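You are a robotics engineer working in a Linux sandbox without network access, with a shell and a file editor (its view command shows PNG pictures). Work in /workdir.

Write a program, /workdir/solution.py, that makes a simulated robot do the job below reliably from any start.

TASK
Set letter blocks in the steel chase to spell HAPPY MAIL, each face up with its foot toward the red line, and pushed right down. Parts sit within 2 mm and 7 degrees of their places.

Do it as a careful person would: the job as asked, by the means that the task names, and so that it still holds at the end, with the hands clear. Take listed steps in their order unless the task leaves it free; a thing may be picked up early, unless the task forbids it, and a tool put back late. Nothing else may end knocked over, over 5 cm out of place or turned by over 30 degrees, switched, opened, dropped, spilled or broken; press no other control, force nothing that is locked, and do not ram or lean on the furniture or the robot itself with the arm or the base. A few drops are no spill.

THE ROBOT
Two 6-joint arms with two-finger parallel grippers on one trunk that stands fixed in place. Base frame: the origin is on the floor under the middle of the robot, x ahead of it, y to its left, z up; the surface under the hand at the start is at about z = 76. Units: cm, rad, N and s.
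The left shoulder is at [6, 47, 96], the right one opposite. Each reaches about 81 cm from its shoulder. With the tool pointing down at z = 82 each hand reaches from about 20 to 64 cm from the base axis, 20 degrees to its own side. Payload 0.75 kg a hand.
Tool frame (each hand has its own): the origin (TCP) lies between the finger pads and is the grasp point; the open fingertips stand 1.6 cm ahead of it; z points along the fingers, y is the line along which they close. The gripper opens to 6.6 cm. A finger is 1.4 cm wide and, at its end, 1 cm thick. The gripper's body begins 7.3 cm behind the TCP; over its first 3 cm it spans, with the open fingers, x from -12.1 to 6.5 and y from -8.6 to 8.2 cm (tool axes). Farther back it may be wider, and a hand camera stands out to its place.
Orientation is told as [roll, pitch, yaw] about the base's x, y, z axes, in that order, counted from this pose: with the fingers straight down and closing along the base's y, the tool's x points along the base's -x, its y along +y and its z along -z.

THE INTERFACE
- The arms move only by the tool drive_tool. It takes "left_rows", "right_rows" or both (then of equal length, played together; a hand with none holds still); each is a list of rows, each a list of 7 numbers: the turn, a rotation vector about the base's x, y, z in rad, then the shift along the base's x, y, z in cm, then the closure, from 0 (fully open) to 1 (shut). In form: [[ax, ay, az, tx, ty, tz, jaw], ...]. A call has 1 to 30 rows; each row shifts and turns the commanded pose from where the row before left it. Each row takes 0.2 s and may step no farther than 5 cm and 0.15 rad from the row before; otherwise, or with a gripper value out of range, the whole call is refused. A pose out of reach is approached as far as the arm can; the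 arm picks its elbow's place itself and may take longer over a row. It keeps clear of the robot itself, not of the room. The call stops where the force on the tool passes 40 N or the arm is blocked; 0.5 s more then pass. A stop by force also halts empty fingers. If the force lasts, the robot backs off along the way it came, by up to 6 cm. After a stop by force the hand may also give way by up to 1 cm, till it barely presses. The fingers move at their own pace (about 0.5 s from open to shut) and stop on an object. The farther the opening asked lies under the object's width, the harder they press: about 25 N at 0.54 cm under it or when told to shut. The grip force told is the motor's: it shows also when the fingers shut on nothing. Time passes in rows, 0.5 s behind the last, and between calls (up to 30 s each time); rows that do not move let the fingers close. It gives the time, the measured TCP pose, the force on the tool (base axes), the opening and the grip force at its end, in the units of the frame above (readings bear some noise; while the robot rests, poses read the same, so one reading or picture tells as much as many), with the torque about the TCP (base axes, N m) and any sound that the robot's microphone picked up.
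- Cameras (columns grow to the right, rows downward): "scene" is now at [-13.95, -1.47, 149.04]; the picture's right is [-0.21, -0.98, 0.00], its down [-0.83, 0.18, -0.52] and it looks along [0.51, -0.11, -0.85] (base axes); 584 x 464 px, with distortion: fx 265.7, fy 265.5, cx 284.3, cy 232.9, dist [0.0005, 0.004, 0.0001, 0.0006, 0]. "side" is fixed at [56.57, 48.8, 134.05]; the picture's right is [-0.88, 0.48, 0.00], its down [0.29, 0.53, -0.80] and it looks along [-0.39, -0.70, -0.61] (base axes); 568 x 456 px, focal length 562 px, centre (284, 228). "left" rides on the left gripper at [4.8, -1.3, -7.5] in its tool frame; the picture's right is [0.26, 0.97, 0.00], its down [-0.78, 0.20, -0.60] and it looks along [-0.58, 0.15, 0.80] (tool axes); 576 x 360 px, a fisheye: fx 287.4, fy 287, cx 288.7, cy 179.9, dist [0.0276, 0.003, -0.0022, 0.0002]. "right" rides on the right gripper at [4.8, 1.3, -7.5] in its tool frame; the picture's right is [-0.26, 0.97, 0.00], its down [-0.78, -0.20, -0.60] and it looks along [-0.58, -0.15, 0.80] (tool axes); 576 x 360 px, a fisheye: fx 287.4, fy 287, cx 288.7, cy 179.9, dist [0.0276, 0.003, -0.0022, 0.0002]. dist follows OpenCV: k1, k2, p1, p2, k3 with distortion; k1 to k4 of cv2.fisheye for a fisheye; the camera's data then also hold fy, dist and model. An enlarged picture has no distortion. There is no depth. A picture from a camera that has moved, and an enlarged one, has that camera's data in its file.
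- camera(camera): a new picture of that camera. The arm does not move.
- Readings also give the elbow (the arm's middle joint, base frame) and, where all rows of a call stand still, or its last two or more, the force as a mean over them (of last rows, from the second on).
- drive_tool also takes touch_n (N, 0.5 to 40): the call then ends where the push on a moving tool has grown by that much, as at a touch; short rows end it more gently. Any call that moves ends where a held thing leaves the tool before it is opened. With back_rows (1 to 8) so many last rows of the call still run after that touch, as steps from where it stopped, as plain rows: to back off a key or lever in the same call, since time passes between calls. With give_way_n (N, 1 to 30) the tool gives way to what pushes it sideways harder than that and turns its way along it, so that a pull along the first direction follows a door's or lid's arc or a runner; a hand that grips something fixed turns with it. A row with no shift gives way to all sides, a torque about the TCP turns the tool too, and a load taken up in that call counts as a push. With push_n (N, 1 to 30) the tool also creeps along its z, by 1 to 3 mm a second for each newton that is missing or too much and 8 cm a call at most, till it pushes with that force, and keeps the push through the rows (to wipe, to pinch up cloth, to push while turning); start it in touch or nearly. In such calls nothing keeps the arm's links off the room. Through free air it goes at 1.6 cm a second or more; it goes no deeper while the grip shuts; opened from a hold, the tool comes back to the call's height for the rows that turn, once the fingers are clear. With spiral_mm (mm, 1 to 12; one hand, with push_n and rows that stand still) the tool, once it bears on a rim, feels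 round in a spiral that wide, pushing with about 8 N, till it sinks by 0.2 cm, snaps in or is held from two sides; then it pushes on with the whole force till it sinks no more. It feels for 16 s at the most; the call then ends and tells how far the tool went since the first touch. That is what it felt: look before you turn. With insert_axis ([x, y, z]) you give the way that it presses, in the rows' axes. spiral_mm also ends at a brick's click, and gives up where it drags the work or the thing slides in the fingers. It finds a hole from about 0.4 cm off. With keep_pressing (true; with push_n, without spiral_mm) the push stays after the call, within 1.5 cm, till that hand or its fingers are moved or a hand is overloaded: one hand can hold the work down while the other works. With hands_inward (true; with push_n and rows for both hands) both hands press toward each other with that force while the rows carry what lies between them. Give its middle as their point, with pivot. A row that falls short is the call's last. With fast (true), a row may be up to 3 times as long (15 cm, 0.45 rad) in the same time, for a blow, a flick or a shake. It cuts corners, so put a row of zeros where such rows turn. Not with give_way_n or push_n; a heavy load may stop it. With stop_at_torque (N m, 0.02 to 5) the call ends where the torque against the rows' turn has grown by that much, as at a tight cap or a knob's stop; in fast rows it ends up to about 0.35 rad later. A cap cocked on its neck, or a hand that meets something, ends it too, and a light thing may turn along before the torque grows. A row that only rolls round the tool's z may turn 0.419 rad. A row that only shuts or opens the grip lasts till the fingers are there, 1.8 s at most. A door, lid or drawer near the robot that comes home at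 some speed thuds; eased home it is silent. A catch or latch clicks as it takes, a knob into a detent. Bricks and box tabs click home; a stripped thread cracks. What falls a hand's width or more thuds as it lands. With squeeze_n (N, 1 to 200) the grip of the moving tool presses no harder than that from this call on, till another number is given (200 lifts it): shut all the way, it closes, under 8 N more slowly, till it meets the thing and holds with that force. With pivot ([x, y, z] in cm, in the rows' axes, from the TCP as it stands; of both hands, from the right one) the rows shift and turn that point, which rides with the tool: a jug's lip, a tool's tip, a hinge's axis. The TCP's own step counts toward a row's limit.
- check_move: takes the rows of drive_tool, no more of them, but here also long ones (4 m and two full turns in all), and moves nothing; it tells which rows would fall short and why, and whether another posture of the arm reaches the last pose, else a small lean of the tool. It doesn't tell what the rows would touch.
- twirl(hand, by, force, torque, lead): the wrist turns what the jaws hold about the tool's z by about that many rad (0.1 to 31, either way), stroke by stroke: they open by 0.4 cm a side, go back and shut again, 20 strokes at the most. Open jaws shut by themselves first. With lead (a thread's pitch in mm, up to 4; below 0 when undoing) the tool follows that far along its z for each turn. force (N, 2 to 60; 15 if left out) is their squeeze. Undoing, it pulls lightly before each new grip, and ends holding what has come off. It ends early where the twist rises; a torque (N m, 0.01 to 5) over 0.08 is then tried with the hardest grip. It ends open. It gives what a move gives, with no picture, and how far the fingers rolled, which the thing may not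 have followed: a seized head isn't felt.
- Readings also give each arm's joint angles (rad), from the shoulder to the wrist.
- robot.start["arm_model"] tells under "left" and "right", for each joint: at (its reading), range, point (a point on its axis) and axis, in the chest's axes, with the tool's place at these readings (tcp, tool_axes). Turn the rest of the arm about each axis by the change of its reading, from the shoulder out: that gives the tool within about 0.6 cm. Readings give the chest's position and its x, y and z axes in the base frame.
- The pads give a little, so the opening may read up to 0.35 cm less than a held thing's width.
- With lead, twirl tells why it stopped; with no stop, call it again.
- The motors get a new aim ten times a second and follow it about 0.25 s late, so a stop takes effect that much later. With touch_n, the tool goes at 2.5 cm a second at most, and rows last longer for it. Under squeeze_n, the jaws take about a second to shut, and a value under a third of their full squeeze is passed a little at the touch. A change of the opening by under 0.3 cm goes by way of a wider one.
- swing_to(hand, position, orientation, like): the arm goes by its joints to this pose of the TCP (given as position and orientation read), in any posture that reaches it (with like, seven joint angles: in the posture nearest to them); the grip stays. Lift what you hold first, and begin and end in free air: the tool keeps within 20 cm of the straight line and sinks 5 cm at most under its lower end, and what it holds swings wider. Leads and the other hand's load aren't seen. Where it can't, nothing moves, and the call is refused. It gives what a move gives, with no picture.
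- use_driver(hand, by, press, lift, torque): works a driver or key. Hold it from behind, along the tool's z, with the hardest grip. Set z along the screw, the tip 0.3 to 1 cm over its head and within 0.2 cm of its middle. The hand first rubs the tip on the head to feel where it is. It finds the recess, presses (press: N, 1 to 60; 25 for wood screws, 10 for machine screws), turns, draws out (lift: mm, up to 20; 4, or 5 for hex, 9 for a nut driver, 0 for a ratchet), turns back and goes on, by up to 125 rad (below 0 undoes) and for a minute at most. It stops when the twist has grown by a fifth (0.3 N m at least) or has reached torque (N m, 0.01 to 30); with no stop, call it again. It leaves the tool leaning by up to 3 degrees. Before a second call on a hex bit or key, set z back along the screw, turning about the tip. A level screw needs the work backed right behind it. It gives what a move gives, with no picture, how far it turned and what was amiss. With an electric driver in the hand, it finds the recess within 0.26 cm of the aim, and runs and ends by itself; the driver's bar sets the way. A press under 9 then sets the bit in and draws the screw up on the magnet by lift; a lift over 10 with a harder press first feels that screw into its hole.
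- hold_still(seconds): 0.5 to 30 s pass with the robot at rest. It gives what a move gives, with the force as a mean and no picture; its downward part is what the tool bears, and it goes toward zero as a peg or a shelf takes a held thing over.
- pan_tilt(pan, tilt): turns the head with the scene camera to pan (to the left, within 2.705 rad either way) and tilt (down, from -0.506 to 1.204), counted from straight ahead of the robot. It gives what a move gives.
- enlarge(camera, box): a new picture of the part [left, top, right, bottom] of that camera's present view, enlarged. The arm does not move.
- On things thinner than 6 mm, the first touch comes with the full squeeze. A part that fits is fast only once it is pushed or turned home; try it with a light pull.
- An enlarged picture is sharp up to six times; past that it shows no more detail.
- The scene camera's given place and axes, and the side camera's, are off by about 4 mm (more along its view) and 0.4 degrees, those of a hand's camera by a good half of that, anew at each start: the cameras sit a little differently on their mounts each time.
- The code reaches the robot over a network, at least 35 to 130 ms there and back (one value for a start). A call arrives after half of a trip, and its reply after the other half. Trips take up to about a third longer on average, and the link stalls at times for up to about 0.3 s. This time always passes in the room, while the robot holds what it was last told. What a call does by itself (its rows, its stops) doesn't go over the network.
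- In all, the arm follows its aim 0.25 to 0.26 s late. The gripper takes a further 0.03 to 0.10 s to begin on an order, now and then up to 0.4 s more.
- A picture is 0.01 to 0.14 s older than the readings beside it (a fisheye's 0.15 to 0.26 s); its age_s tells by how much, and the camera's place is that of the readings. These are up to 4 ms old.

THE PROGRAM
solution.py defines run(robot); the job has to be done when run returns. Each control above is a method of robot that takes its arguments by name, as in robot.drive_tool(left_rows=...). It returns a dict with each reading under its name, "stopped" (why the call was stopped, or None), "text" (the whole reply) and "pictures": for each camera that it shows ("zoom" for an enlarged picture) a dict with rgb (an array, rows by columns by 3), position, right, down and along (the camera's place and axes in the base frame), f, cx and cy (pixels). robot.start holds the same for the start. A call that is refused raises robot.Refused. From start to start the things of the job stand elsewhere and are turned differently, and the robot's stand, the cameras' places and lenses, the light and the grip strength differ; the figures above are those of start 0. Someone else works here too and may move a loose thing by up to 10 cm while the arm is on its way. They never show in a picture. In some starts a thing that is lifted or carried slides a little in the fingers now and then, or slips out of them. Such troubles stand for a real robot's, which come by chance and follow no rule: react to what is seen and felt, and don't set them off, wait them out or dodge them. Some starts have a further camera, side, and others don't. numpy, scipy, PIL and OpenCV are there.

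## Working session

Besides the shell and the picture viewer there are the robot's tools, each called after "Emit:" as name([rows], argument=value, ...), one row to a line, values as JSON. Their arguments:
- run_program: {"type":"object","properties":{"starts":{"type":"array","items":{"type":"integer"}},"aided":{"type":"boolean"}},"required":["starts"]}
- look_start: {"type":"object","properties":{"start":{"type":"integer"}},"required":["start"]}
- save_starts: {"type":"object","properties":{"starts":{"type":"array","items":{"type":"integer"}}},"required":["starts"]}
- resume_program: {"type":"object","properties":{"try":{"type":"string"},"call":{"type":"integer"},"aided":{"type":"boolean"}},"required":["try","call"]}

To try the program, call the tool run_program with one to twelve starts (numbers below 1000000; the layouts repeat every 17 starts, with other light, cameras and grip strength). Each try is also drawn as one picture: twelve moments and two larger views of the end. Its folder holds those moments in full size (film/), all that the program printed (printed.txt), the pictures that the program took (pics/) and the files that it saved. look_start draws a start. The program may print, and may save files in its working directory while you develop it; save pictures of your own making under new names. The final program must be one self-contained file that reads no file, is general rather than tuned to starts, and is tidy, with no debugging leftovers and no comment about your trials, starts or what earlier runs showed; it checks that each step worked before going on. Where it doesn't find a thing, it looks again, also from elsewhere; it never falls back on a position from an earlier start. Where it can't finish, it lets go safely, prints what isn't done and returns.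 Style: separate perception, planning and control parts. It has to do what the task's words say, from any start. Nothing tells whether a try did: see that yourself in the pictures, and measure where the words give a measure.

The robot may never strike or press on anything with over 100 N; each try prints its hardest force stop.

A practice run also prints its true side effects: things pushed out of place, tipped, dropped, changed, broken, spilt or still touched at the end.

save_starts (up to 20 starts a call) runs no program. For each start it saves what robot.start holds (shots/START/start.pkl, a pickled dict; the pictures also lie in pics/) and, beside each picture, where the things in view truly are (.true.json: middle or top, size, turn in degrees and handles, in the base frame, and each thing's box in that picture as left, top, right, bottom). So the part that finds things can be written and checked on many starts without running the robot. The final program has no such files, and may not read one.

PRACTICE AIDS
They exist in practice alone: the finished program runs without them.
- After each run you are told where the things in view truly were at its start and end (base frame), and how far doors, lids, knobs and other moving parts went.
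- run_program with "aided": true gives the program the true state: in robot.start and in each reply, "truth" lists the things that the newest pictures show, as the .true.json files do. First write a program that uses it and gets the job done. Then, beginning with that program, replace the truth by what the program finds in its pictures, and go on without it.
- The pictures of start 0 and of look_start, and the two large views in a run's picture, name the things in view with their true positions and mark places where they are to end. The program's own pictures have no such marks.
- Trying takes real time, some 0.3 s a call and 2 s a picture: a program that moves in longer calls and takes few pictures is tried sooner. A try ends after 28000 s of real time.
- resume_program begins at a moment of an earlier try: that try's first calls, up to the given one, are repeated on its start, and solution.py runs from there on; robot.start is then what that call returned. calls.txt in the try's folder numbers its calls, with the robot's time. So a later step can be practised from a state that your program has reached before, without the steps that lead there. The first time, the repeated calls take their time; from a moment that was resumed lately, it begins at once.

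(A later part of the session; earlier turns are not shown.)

```bash
cd /workdir && cat src/d_survey.py src/f_planning.py
```

```text
# ======================================================================
# Perception: the table as the head's camera shows it
# ======================================================================

@dataclass
class Scene:
    """Where the things are. Phantoms are blocks that were believed to be there and weren't found from near by."""
    chase: np.ndarray = None
    tray: np.ndarray = None
    loose: list = field(default_factory=list)
    placed: dict = field(default_factory=dict)
    phantoms: list = field(default_factory=list)

    @property
    def blocks(self):
        return self.loose + list(self.placed.values())

    @property
    def empty_slots(self):
        return [slot for slot in POCKET_X if slot not in self.placed]

    @property
    def lost_letters(self):
        """The letters that are still needed and not known to lie anywhere."""
        return list(Counter(TEXT[slot] for slot in self.empty_slots) - Counter(block.letter for block in self.loose))

    @property
    def stray_letters(self):
        """The letters that a toppled block may bear."""
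        return [letter for letter in LETTERS if letter in self.lost_letters or letter not in TEXT]

    def floor(self, points):
        """The height of the table, the tray or the chase under the points."""
        height = CHASE_HEIGHT * within(self.chase, CHASE_HALF, points)
        if self.tray is not None:
            height = height + TRAY_RIM * within(self.tray, TRAY_HALF, points)
            height = height - (TRAY_RIM - TRAY_FLOOR) * within(self.tray, np.subtract(TRAY_HALF, 0.6), points)
        return TABLE_Z + height

    def over_pocket(self, block):
        return any(apart(block.pose, self.chase @ seat(slot)) < 0.6 for slot in POCKET_X)

    def shown_height(self, pose):
        """How much shows of a block at this pose: all, or what a pocket leaves."""
        sunk = pose[2, 3] < self.chase[2, 3] + BLOCK_HEIGHT - 0.05 and within(self.chase, CHASE_HALF, pose[:3, 3])
        return BLOCK_HEIGHT - POCKET_DEPTH if sunk else np.inf

    def is_new(self, block):
        """Whether a block that was seen is neither a known one nor a phantom."""
        for other in self.blocks:
            if apart(block.pose, other.pose) < (0.5 if block.letter == BLANK != other.letter else 1.7):
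                return False
        return all(apart(block.pose, other.first_pose) > 0.8 for other in self.phantoms if other.letter == block.letter)

    def forget(self, block):
        """Counts a loose block as a phantom."""
        self.loose.remove(block)
        self.phantoms.append(block)

    def unset(self, block):
        """Counts a block as loose, also if it was set."""
        if block not in self.loose:
            self.placed = {slot: other for slot, other in self.placed.items() if other is not block}
            self.loose.append(block)

    def confirm(self, blank):
        """Takes a toppled block as sure, and drops what else was believed to lie in its place."""
        blank.foot_known = True
        self.loose = [b for b in self.loose if b is blank or apart(blank.pose, b.pose) > 1.7]

    def block_behind(self, eye, point):
        """The known block that the line of sight to a point meets, if any."""
        for block in self.blocks:
            heights = block.pose[2, 3] - np.linspace(0, BLOCK_HEIGHT, 12)[:, None]
            if within(block.pose, (BLOCK_HALF, BLOCK_HALF), sighted_at(eye, point, heights)).any():
                return block
        return None

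    def is_gap(self, eye, block):
        """Whether what looks like an I is the dark gap between two blocks."""
        beside = {self.block_behind(eye, point) for point in carry(block.pose, [-0.6 * X, 0.6 * X])}
        return block.letter == "I" and len(beside - {None}) == 2

    def read_letters(self, views):
        """The upright blocks that the pictures show, each at the height of what it stands on."""
        plan = Plan(views, TABLE_Z + TRAY_FLOOR + BLOCK_HEIGHT)
        found = plan.find_letters([(self.chase @ seat(slot))[:2, 3] for slot in POCKET_X])
        for block in found:
            spot = block.pose[:3, 3]
            height = self.floor(spot) + BLOCK_HEIGHT - POCKET_DEPTH * self.over_pocket(block)
            block.pose[:3, 3] = sighted_at(plan.eye, spot, height)
        return found

    def add_letters(self, views):
        """Takes in the upright blocks that the pictures show."""
        for block in sorted(self.read_letters(views), key=lambda b: b.letter == "I"):
            self.proofread(block)
            if self.is_new(block) and not self.is_gap(views[0].pose[:3, 3], block):
                self.loose.append(block)

    def add_neighbours(self, view, block):
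        """Takes in and gives the unknown blocks beside a block; no I, as from near by a shadow looks like one."""
        found = [other for other in self.read_letters([view])
                 if other.letter != "I" and apart(other.pose, block.pose) < 4.5 and self.is_new(other)]
        self.loose += found
        return found

    def add_jammed(self, views):
        """Supposes a lost block to stick aslant in a pocket where wood shows that no known block accounts for."""
        plan = Plan(views, self.chase[2, 3])
        wood = warmth(plan.rgb)
        steel = np.median(plan.read(wood, carry(self.chase, CHASE.strip)))
        for slot in self.empty_slots:
            mouth = self.chase @ frame((POCKET_X[slot], POCKET_Y, 0))
            filled = np.median(plan.read(wood, carry(mouth, 0.7 * LetterShape.FACE))) > steel + 0.08
            if filled and self.block_behind(plan.eye, mouth[:3, 3]) is None:
                guesses = [Block(letter, raised(self.chase @ seat(slot), 0.3), False) for letter in self.lost_letters]
                self.loose += [block for block in guesses if self.is_new(block)][:1]

    def add_blanks(self, views):
        """Takes in what may be toppled blocks."""
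        plan = Plan(views, TABLE_Z + TRAY_FLOOR + 2 * BLOCK_HALF)
        for pose in plan.find_blanks(0.57):
            floor = self.floor(pose[:3, 3])
            pose[:3, 3] = *sighted_at(plan.eye, pose[:3, 3], floor + 2 * BLOCK_HALF)[:2], floor + BLOCK_HEIGHT
            if self.is_new(block := Block.as_seen(BLANK, pose)):
                self.loose.append(block)

    def proofread(self, seen):
        """Forgets a set block where another letter, or its own the wrong way round, is seen in its pocket."""
        for slot, block in list(self.placed.items()):
            turn = wrap(heading(seen.pose) - heading(block.pose))
            wrong = seen.letter != block.letter or abs(turn if seen.foot_known else np.sin(turn)) > 0.3
            if wrong and within(block.pose, (0.35, 0.35), seen.pose[:3, 3]):
                del self.placed[slot]

    def recall_feet(self, earlier):
        """Takes over which way round the blocks stand that haven't moved."""
        for block, old in itertools.product(self.loose, [b for b in earlier.loose if b.foot_known]):
            turn = wrap(heading(block.pose) - heading(old.pose))
            if (not block.foot_known and block.letter == old.letter and abs(np.sin(turn)) < 0.3
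                    and within(old.pose, (0.6, 0.6), block.pose[:3, 3])):
                block.pose = block.pose @ frame(turn=np.pi * (abs(turn) > 2) * Z)
                block.foot_known = True


def within(pose, half, points):
    return (np.abs(carry(inverse(pose), points)[..., :2]) < half).all(-1)


def sighted_at(eye, point, height):
    """Where the line of sight to a point passes a height."""
    return eye + (point - eye) * (height - eye[2]) / (point[2] - eye[2])


def zoom_boxes(view, count=3):
    """Overlapping parts of a picture that together cover the work area."""
    corners = box_corners(WORK_AREA[:2], WORK_AREA[2:], [TABLE_Z + BLOCK_HEIGHT])
    pixels = view.project(carry(inverse(view.pose), corners))
    (left, top), (right, bottom) = np.maximum(pixels.min(0), 0), np.minimum(pixels.max(0), view.rgb.shape[1::-1])
    width = (right - left) / (count - 0.3)
    return [[int(x), int(top), int(x + width), int(bottom)] for x in np.linspace(left, right - width, count)]


class Plan:
    """The work area redrawn from straight above, true to scale at one height."""

    STEP, BORDER = 0.08, 2.4

    def __init__(self, views, height):
        self.height, self.eye = height, views[0].pose[:3, 3]
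        self.origin, end = np.subtract(WORK_AREA[::2], self.BORDER), np.add(WORK_AREA[1::2], self.BORDER)
        points = grid(*[np.arange(*span, self.STEP) for span in zip(self.origin, end)]) + height * Z
        self.rgb, self.shown = np.full(points.shape, 100, np.float32), np.zeros(points.shape[:2], np.float32)
        for view in views:
            colours, shown = view.colours(carry(inverse(view.pose), points))
            self.rgb[shown], self.shown[shown] = colours[shown], 1

    def read(self, image, points):
        return sample(image, (points[..., :2] - self.origin) / self.STEP)

    def find_plate(self, half, drawings, near=None):
        """The pose at which (feature, drawing) pairs of a large flat thing match best, and that match."""
        if near is None:
            step, centre, reach, yaws = 0.3, np.mean(np.reshape(WORK_AREA, (2, 2)), 1), 32.0, np.arange(-180, 180, 3)
        else:
            step, centre, reach, yaws = 0.08, near[:2, 3], 1.0, np.degrees(heading(near)) + np.arange(-3, 3.1, 0.25)
        images = [gaussian_filter(feature(self.rgb), 0.7 * step / self.STEP) for feature, _ in drawings]
        own = grid(*[step * np.arange(-round(h / step), round(h / step) + 1) for h in half])
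        templates = [cv2.GaussianBlur(draw(own).astype(np.float32), (0, 0), 0.7) for _, draw in drawings]
        area = grid(*[step * np.arange(-round((h + reach) / step), round((h + reach) / step) + 1) for h in half])
        best = (None, -1)
        for yaw in np.radians(yaws):
            points = carry(frame((*centre, self.height), yaw * Z), area)
            match = np.mean([steady_match(self.read(image, points), template)
                             for image, template in zip(images, templates)], 0)
            row, column = np.unravel_index(match.argmax(), match.shape)
            if match.max() > best[1]:
                best = (frame(points[row + len(own) // 2, column + own.shape[1] // 2], yaw * Z), match.max())
        return best

    def find_chase(self):
        def bare_steel(rgb):
            return brightness(rgb) - 4 * warmth(rgb)

        pockets, line = (bare_steel, lambda points: -CHASE.hollow(points)), (redness, CHASE.red)
        rough, match = self.find_plate((CHASE_HALF[0], 1.9), [pockets, line])
        lettering = (brightness, lambda points: -CHASE.print.ink(points))
        return self.find_plate(CHASE_HALF, [lettering, line], rough)[0] if match > 0.4 else None

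    def find_tray(self):
        half, board = np.add(TRAY_HALF, 1.5), (warmth, lambda points: (np.abs(points[..., :2]) < TRAY_HALF).all(-1))
        tray, match = self.find_plate(half, [board], self.find_plate(half, [board])[0])
        return tray if match > 0.5 else None

    def ink_spots(self):
        """Places where something dark and narrow lies on wood."""
        light = gaussian_filter(self.rgb @ DARK_TO_LIGHT.astype(np.float32), 0.7)
        closed = cv2.morphologyEx(light, cv2.MORPH_CLOSE, np.ones((11, 11)))
        ink = gaussian_filter(np.maximum(1 - light / (closed + 5) - 0.25, 0), 0.5 / self.STEP)
        wood = gaussian_filter(warmth(self.rgb), 0.5 / self.STEP)
        rows, columns = np.nonzero((ink == cv2.dilate(ink, np.ones((15, 15)))) & (ink > 0.045) & (wood > 0.02))
        return np.c_[columns, rows] * self.STEP + self.origin

    def find_letters(self, likely_spots):
        """The blocks whose letters face up."""
        image, wood = gaussian_filter(brightness(self.rgb), 0.5), warmth(self.rgb)
        face = LetterShape.FACE
        drawings = np.array([shape.bare for shape in LETTERS.values()])
        drawings = unit(drawings - drawings.mean(1, keepdims=True))
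        found = []
        for spot in np.vstack([likely_spots, self.ink_spots()]):
            yaws = np.radians(np.arange(0, 360, 10))
            for shifts in (np.linspace(-0.72, 0.72, 13), np.linspace(-0.12, 0.12, 7)):
                tried = box_corners(spot[0] + shifts, spot[1] + shifts, yaws)
                points = tried @ [[1], [1j], [0]] + np.outer(np.exp(1j * tried[:, 2]), face @ [1, 1j, 0])
                seen = self.read(image, np.stack([points.real, points.imag], -1))
                match = unit(seen - seen.mean(1, keepdims=True)) @ drawings.T
                best, letter = np.unravel_index(match.argmax(), match.shape)
                spot, yaws = tried[best, :2], tried[best, 2] + np.radians(np.arange(-8, 9, 2))
            pose = frame((*spot, self.height), tried[best, 2] * Z)
            name = list(LETTERS)[letter]
            contrast = np.polyfit(LETTERS[name].bare, seen[best], 1)[0]
            bare = self.read(wood, carry(pose, face))[drawings[letter] > 0]
            if match.max() > 0.8 and contrast > 0.68 and np.median(bare) > 0.05:
                found.append((match.max(), name, pose))
        blocks = []
        for _, name, pose in sorted(found, key=lambda item: -item[0]):
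            if all(apart(pose, block.pose) > 1.7 for block in blocks):
                blocks.append(Block.as_seen(name, pose))
        return blocks

    def find_blanks(self, least_score):
        """The poses of plain wooden squares of a block's size, as toppled blocks show them, the clearest first."""
        light = brightness(self.rgb)
        detail = gaussian_filter(light, 0.8) - gaussian_filter(light, 2.0)
        slopes = np.dstack(np.gradient(detail)[::-1] * cv2.erode(self.shown, np.ones((9, 9))))
        patch, yaws = grid(*[self.STEP * np.arange(-20, 21)] * 2), np.radians(np.arange(0, 90, 6))
        scores = np.ones((len(yaws), *light.shape), np.float32)
        for (number, yaw), quarter in itertools.product(enumerate(yaws), range(4)):
            axes = frame(turn=(yaw + quarter * np.pi / 2) * Z)[:3, :2].astype(np.float32)
            out, along = np.moveaxis(patch @ axes, -1, 0)
            stroke, edge, inside = (mask / mask.sum() for mask in (
                np.exp(-(out / 0.05) ** 2) * (np.abs(along) < 0.3),
                np.exp(-((out - 1.03) / 0.1) ** 2) * (np.abs(along) < 0.8),
                (np.abs(out) < 0.7) & (np.abs(np.abs(along) - 0.575) < 0.175)))
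            lines = np.minimum(100 * np.abs(cv2.filter2D(slopes @ axes[:2, 0], -1, stroke)), 1)
            scores[number] *= np.maximum(cv2.filter2D(lines, -1, edge - 0.7 * inside), 0)
        colour = cv2.blur(self.rgb, (13, 13))
        best = scores.max(0) ** 0.25 * (warmth(colour) > 0.06) * (redness(colour) < 0.03)
        rows, columns = np.nonzero((best == cv2.dilate(best, np.ones((31, 31)))) & (best > least_score))
        return [frame((*(self.origin + self.STEP * np.array([column, row])), self.height),
                      yaws[scores[:, row, column].argmax()] * Z)
                for row, column in sorted(zip(rows, columns), key=lambda spot: -best[spot])]


def steady_match(image, template):
    """Correlation with a template at each place; low where the image is nearly even."""
    match = cv2.matchTemplate(image, template, cv2.TM_CCOEFF_NORMED)
    product = cv2.matchTemplate(image, template, cv2.TM_CCOEFF) / template.size / template.std()
    return np.where(product > 0.003, match, 0)


def read_scene(views, earlier):
    """The chase, the tray and the blocks in the head camera's pictures; None without the chase."""
    chase = Plan(views, TABLE_Z + CHASE_HEIGHT).find_chase()
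    if chase is None:
        return None
    scene = Scene(chase, Plan(views, TABLE_Z + TRAY_FLOOR).find_tray(), phantoms=earlier.phantoms)
    scene.placed = {slot: Block(TEXT[slot], chase @ seat(slot)) for slot in earlier.placed}
    scene.add_letters(views)
    scene.recall_feet(earlier)
    scene.add_jammed(views)
    if scene.lost_letters:
        scene.add_blanks(views)
    return scene


# ======================================================================
# Planning
# ======================================================================

TRAVEL_Z, SWING_Z = TABLE_Z + TRAY_FLOOR + BLOCK_HEIGHT + 4.5, TABLE_Z + 18
LEANS, STEEP_LEANS = np.radians([0, -7, 7, -14, 14, -22, 22]), np.radians([-29, -35])
MOST_LEAN = np.radians(28)
RELAY_COST, FAIR_COST = 3.5, 7.0

FINGERTIP_CORNERS = FINGERTIP + box_corners((-0.7, 0.7), (0, 1.0), [0])
FINGER_PLANES = ConvexHull(np.vstack([FINGER_BLADE, FINGERTIP_CORNERS])).equations
BLOCK_EDGES = np.vstack([np.linspace(a, b, 11) for a, b in itertools.combinations(BLOCK_CORNERS, 2)
                         if (a != b).sum() == 1])


@dataclass
class Grip:
    """A way to hold a block. At an even quarter the fingers lie on its head and its foot."""
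    quarter: int
    lean: float
    depth: float = 1.05
    opening: float = 3.0

    @property
    def hold(self):
        """The tool's pose in the block's frame."""
        aside = 0.4 * np.sin(self.lean)
        tips = frame(turn=self.quarter * np.pi / 2 * Z) @ frame((-aside, 0, abs(aside) - self.depth))
        return tips @ FINGERS_DOWN @ frame(turn=self.lean * Y) @ frame(-FINGERTIP)

    def at(self, pose):
        """The tool's pose for a block that lies so, turned about the fingertips so that they close level."""
        tool = pose @ self.hold
        tips, closing = carry(tool, FINGERTIP), tool[:3, 1]
        return frame(tips, np.cross(closing, unit(closing * [1, 1, 0]))) @ frame(-tips) @ tool


@dataclass
class Transfer:
    """One block taken by one hand to a pocket; with no slot, to the chase's margin; with no goal, aside."""
    cost: float
    side: str
    block: Block
    grip: Grip
    goal: np.ndarray = None
    slot: int = None


def fingertips(tool, opening):
    """The corners of both fingers' ends."""
    return carry(tool, np.vstack([(FINGERTIP_CORNERS + opening / 2 * Y) * [1, side, 1] for side in (-1, 1)]))


def clearance(tool, opening, points):
    """About how far the fingers stay from the points; below 0 where they would strike one."""
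    local = carry(inverse(tool), points)
    local[:, 1] = np.abs(local[:, 1]) - opening / 2
    return (local @ FINGER_PLANES[:, :3].T + FINGER_PLANES[:, 3]).max(1).min(initial=np.inf)


def cheapest(transfers, good_enough=0.0):
    """The first transfer that costs less than what is good enough, else the cheapest; None if there is none."""
    best = None
    for transfer in filter(None, transfers):
        if transfer.cost < (best.cost if best else np.inf):
            best = transfer
            if best.cost < good_enough:
                break
    return best


@dataclass
class Planner:
    """Chooses blocks, hands, grips and places to look from. Bumps are points where the fingers were held up."""
    scene: Scene
    eyes: dict
    bumps: list

    def strain(self, side, pose):
        """What it costs a hand to be at a pose; infinite out of reach."""
        chain = self.eyes[side].chain
        if chain.stretch(pose) > 0.99:
            return np.inf
        reading = self.eyes[side].reading_for(pose, rounds=1)
        q, stretch = chain.solve(reading), chain.stretch(reading)
        if stretch > 0.965 or (q < chain.limits[:, 0] + 0.15).any() or (q > chain.limits[:, 1] - 0.15).any():
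            return np.inf
        return max(0, stretch - 0.9) ** 2 * 400

    def others(self, block):
        """Points on the edges of all the other blocks."""
        return np.reshape([carry(b.pose, BLOCK_EDGES) for b in self.scene.blocks if b is not block], (-1, 3))

    def crowding(self, tool, opening, obstacles):
        """What it costs that the fingers come near the obstacles or the floor."""
        tips = fingertips(tool, opening)
        below = (tips[:, 2] - self.scene.floor(tips)).min()
        return 70 * max(0, 0.28 - clearance(tool, opening, obstacles), 0.2 - below) ** 2

    def grips(self, block, quarters, leans):
        """The ways to take a block up with the hand at one of these leans, as transfers with no goal."""
        obstacles = np.vstack([self.others(block), carry(block.pose, BLOCK_EDGES), *self.bumps])

        def awkwardness(grip):
            unusual = abs(grip.opening - Grip.opening) + 2 * (Grip.depth - grip.depth)
            return unusual + self.crowding(grip.at(block.pose), grip.opening, obstacles)

        for quarter, lean in itertools.product(quarters, leans):
            square = block.pose @ Grip(quarter, 0).hold
            slant, own_lean = square[2, 1], lean - lean_of(square)
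            if abs(slant) < 0.65 and -0.6 < own_lean < 1.15:
                grip = min((Grip(quarter, own_lean, depth, opening)
                            for depth in (Grip.depth, 0.7) for opening in (Grip.opening, 2.6, 3.6)), key=awkwardness)
                cost = 3 * lean ** 2 + 9 * own_lean ** 2 + 20 * slant ** 2 + awkwardness(grip)
                for side in self.eyes:
                    yield Transfer(cost + self.strain(side, raised(grip.at(block.pose), 1.5)), side, block, grip)

    def lead_to(self, grips, goal, slot=None):
        """The cheapest of the grips that also reaches the goal, or None."""
        transfers = []
        for t in grips:
            tool = goal @ t.grip.hold
            if t.cost < np.inf and abs(t.grip.lean) < MOST_LEAN:
                others = self.others(t.block)
                cost = t.cost + self.strain(t.side, raised(tool, 1.5))
                cost += max(self.crowding(tool, opening, others) for opening in (2 * BLOCK_HALF, t.grip.opening))
                view_blocked = slot is not None and slot + np.sign(t.grip.hold[0, 0]) in self.scene.placed
                transfers.append(replace(t, cost=cost + 2 * view_blocked, goal=goal, slot=slot))
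        return cheapest(transfers)

    def free(self, pose, half, block):
        """Whether no other loose block lies that near to a pose; a tipped one is left more room."""
        return not any(within(pose, np.add(half, 0 if b.upright else 1.5), b.pose[:3, 3])
                       for b in self.scene.loose if b is not block)

    def direct(self, block, slot):
        return self.lead_to(self.grips(block, (0, 2), LEANS), self.scene.chase @ seat(slot), slot)

    def relay(self, block, slot):
        """A transfer to the chase's margin, from where the block can go on to the slot; its cost is that of both."""
        grips = list(self.grips(block, range(4), LEANS))
        rest = replace(self, scene=replace(self.scene, loose=[b for b in self.scene.loose if b is not block]))
        transfers = []
        for place, quarter in itertools.product(range(len(TEXT)), range(4)):
            goal = self.scene.chase @ stand(place, quarter)
            first = self.lead_to(grips, goal) if self.free(goal, (2.6, 2.6), block) else None
            second = first and rest.direct(Block(block.letter, goal), slot)
            if second:
                transfers.append(replace(first, cost=first.cost + second.cost + RELAY_COST))
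        return cheapest(transfers)

    def aside(self, block):
        return cheapest(self.grips(block, range(4), [*LEANS, *STEEP_LEANS]))

    def fill(self, slot):
        """The next transfer toward filling a slot, or None; twin letters are shared out between their slots."""
        slots = [slot] + [s for s in self.scene.empty_slots if TEXT[s] == TEXT[slot] and s != slot]
        blocks = [b for b in self.scene.loose if b.letter == TEXT[slot] and not self.askew(b)]
        if not blocks:
            return None
        options = {(block, s): self.direct(block, s) for block in blocks for s in slots}
        block = min(itertools.permutations(blocks), key=lambda order: sum(
            options[pair].cost if options[pair] else 10 for pair in zip(order, slots)))[0]
        if not self.free(self.scene.chase @ seat(slot), (2.2, 3.4), block):
            return None
        return cheapest((way(block, slot) for way in (self.direct, self.relay)), RELAY_COST)

    def on_chase(self, block):
        return within(self.scene.chase, CHASE_HALF, block.pose[:3, 3])

    def askew(self, block):
        """Whether a block has to be set aside before it can go to a pocket."""
        if block.letter == BLANK:
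            return bool(self.scene.lost_letters)
        return not block.upright or (self.on_chase(block) and not block.foot_known)

    def next_transfer(self):
        """First what lies askew, then the slots from left to right, last what is in the way; None if nothing."""
        useful = itertools.chain(map(self.aside, filter(self.askew, self.scene.loose)),
                                 map(self.fill, self.scene.empty_slots))
        transfer = cheapest(useful, FAIR_COST) or cheapest(map(self.aside, filter(self.on_chase, self.scene.loose)))
        return transfer and cheapest([transfer, *map(self.aside, self.hindrances(transfer))])

    def hindrances(self, transfer):
        """The other letters of the text that the fingers would strike in taking a block up."""
        tool = transfer.grip.at(transfer.block.pose)
        return [b for b in self.scene.blocks if b is not transfer.block and b.letter in TEXT
                and clearance(tool, transfer.grip.opening, carry(b.pose, BLOCK_EDGES)) < 0]

    def clearing(self, side, block, hold):
        """A pose for a held block on a free spot of the tray, as upright as the hand can set it, best foot forward."""
        scene, others = self.scene, self.others(block)
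        tipped = frame(turn=(np.clip(lean_of(hold), -MOST_LEAN, MOST_LEAN) - lean_of(hold)) * hold[:3, 1])
        tipped[:3, 3] = -carry(tipped, BLOCK_CENTRE) * [1, 1, 0] - carry(tipped, BLOCK_CORNERS)[:, 2].min() * Z
        spots = [carry(block.pose, BLOCK_CENTRE)]
        if scene.tray is not None:
            spots = carry(scene.tray, box_corners(*[np.linspace(3.5 - h, h - 3.5, int(h)) for h in TRAY_HALF], [0]))
        goals = [frame((*spot[:2], scene.floor(spot)), (heading(scene.chase) + eighth * np.pi / 4) * Z) @ tipped
                 for spot in spots for eighth in range(8)]

        def cost(goal):
            nearest = np.linalg.norm((others - carry(goal, BLOCK_CENTRE))[:, :2], axis=1).min(initial=4.0)
            way = step_to(scene.chase, goal)
            return (self.strain(side, raised(goal @ hold, 1.5)) + 2 * (4.0 - nearest) ** 2
                    + 0.1 * np.linalg.norm(way[:3]) + np.linalg.norm(way[3:]))

        return min(goals, key=cost)

    def ranked(self, poses):
        """The (hand, tool pose) pairs that are within reach, the easiest first, from (cost, hand, pose) items."""
        costs = [(cost + self.strain(side, pose), side, pose) for cost, side, pose in poses]
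        return [(side, pose) for cost, side, pose in sorted(costs, key=lambda item: item[0]) if cost < np.inf]

    def wall_lookouts(self, block, walls):
        """Where the block's foot (-1) or its head (1) can be seen from."""
        lookouts = []
        for side, quarter, lean in itertools.product(self.eyes, range(4), LEANS):
            tool = raised(Grip(quarter, lean).hold, 4.0)
            aside = (tool @ inverse(self.eyes[side].mount))[1, 3]
            if np.sign(aside) in walls:
                pose = block.pose @ frame((np.sign(aside) * 7.0 - aside) * Y) @ tool
                lookouts.append((12 * lean ** 2 + 0.5 * (quarter % 2 == 0), side, pose))
        return self.ranked(lookouts)

    def seat_lookouts(self, slot, busy_side):
        """Where a set block and the chase beside it can be seen from, best with the hand that is at work."""
        goal = self.scene.chase @ seat(slot)
        return self.ranked((12 * lean ** 2 + 2 * (side != busy_side) + 0.1 * quarter, side,
                            raised(goal @ Grip(quarter, lean).hold, 3.0))
                           for side, quarter, lean in itertools.product(self.eyes, (0, 2), LEANS))

    def overviews(self):
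        """Where the hands' cameras can see the chase, the tray and the table beside them from, part by part."""
        for along, yaw in itertools.product((0, 12, -12, 24), (0, np.pi / 2, -np.pi / 2)):
            pose = frame((*carry(self.scene.chase, (along, 7, 0))[:2], TRAVEL_Z + 5), yaw * Z) @ FINGERS_DOWN
            yield from self.ranked((0, side, pose) for side in self.eyes)[:1]
```

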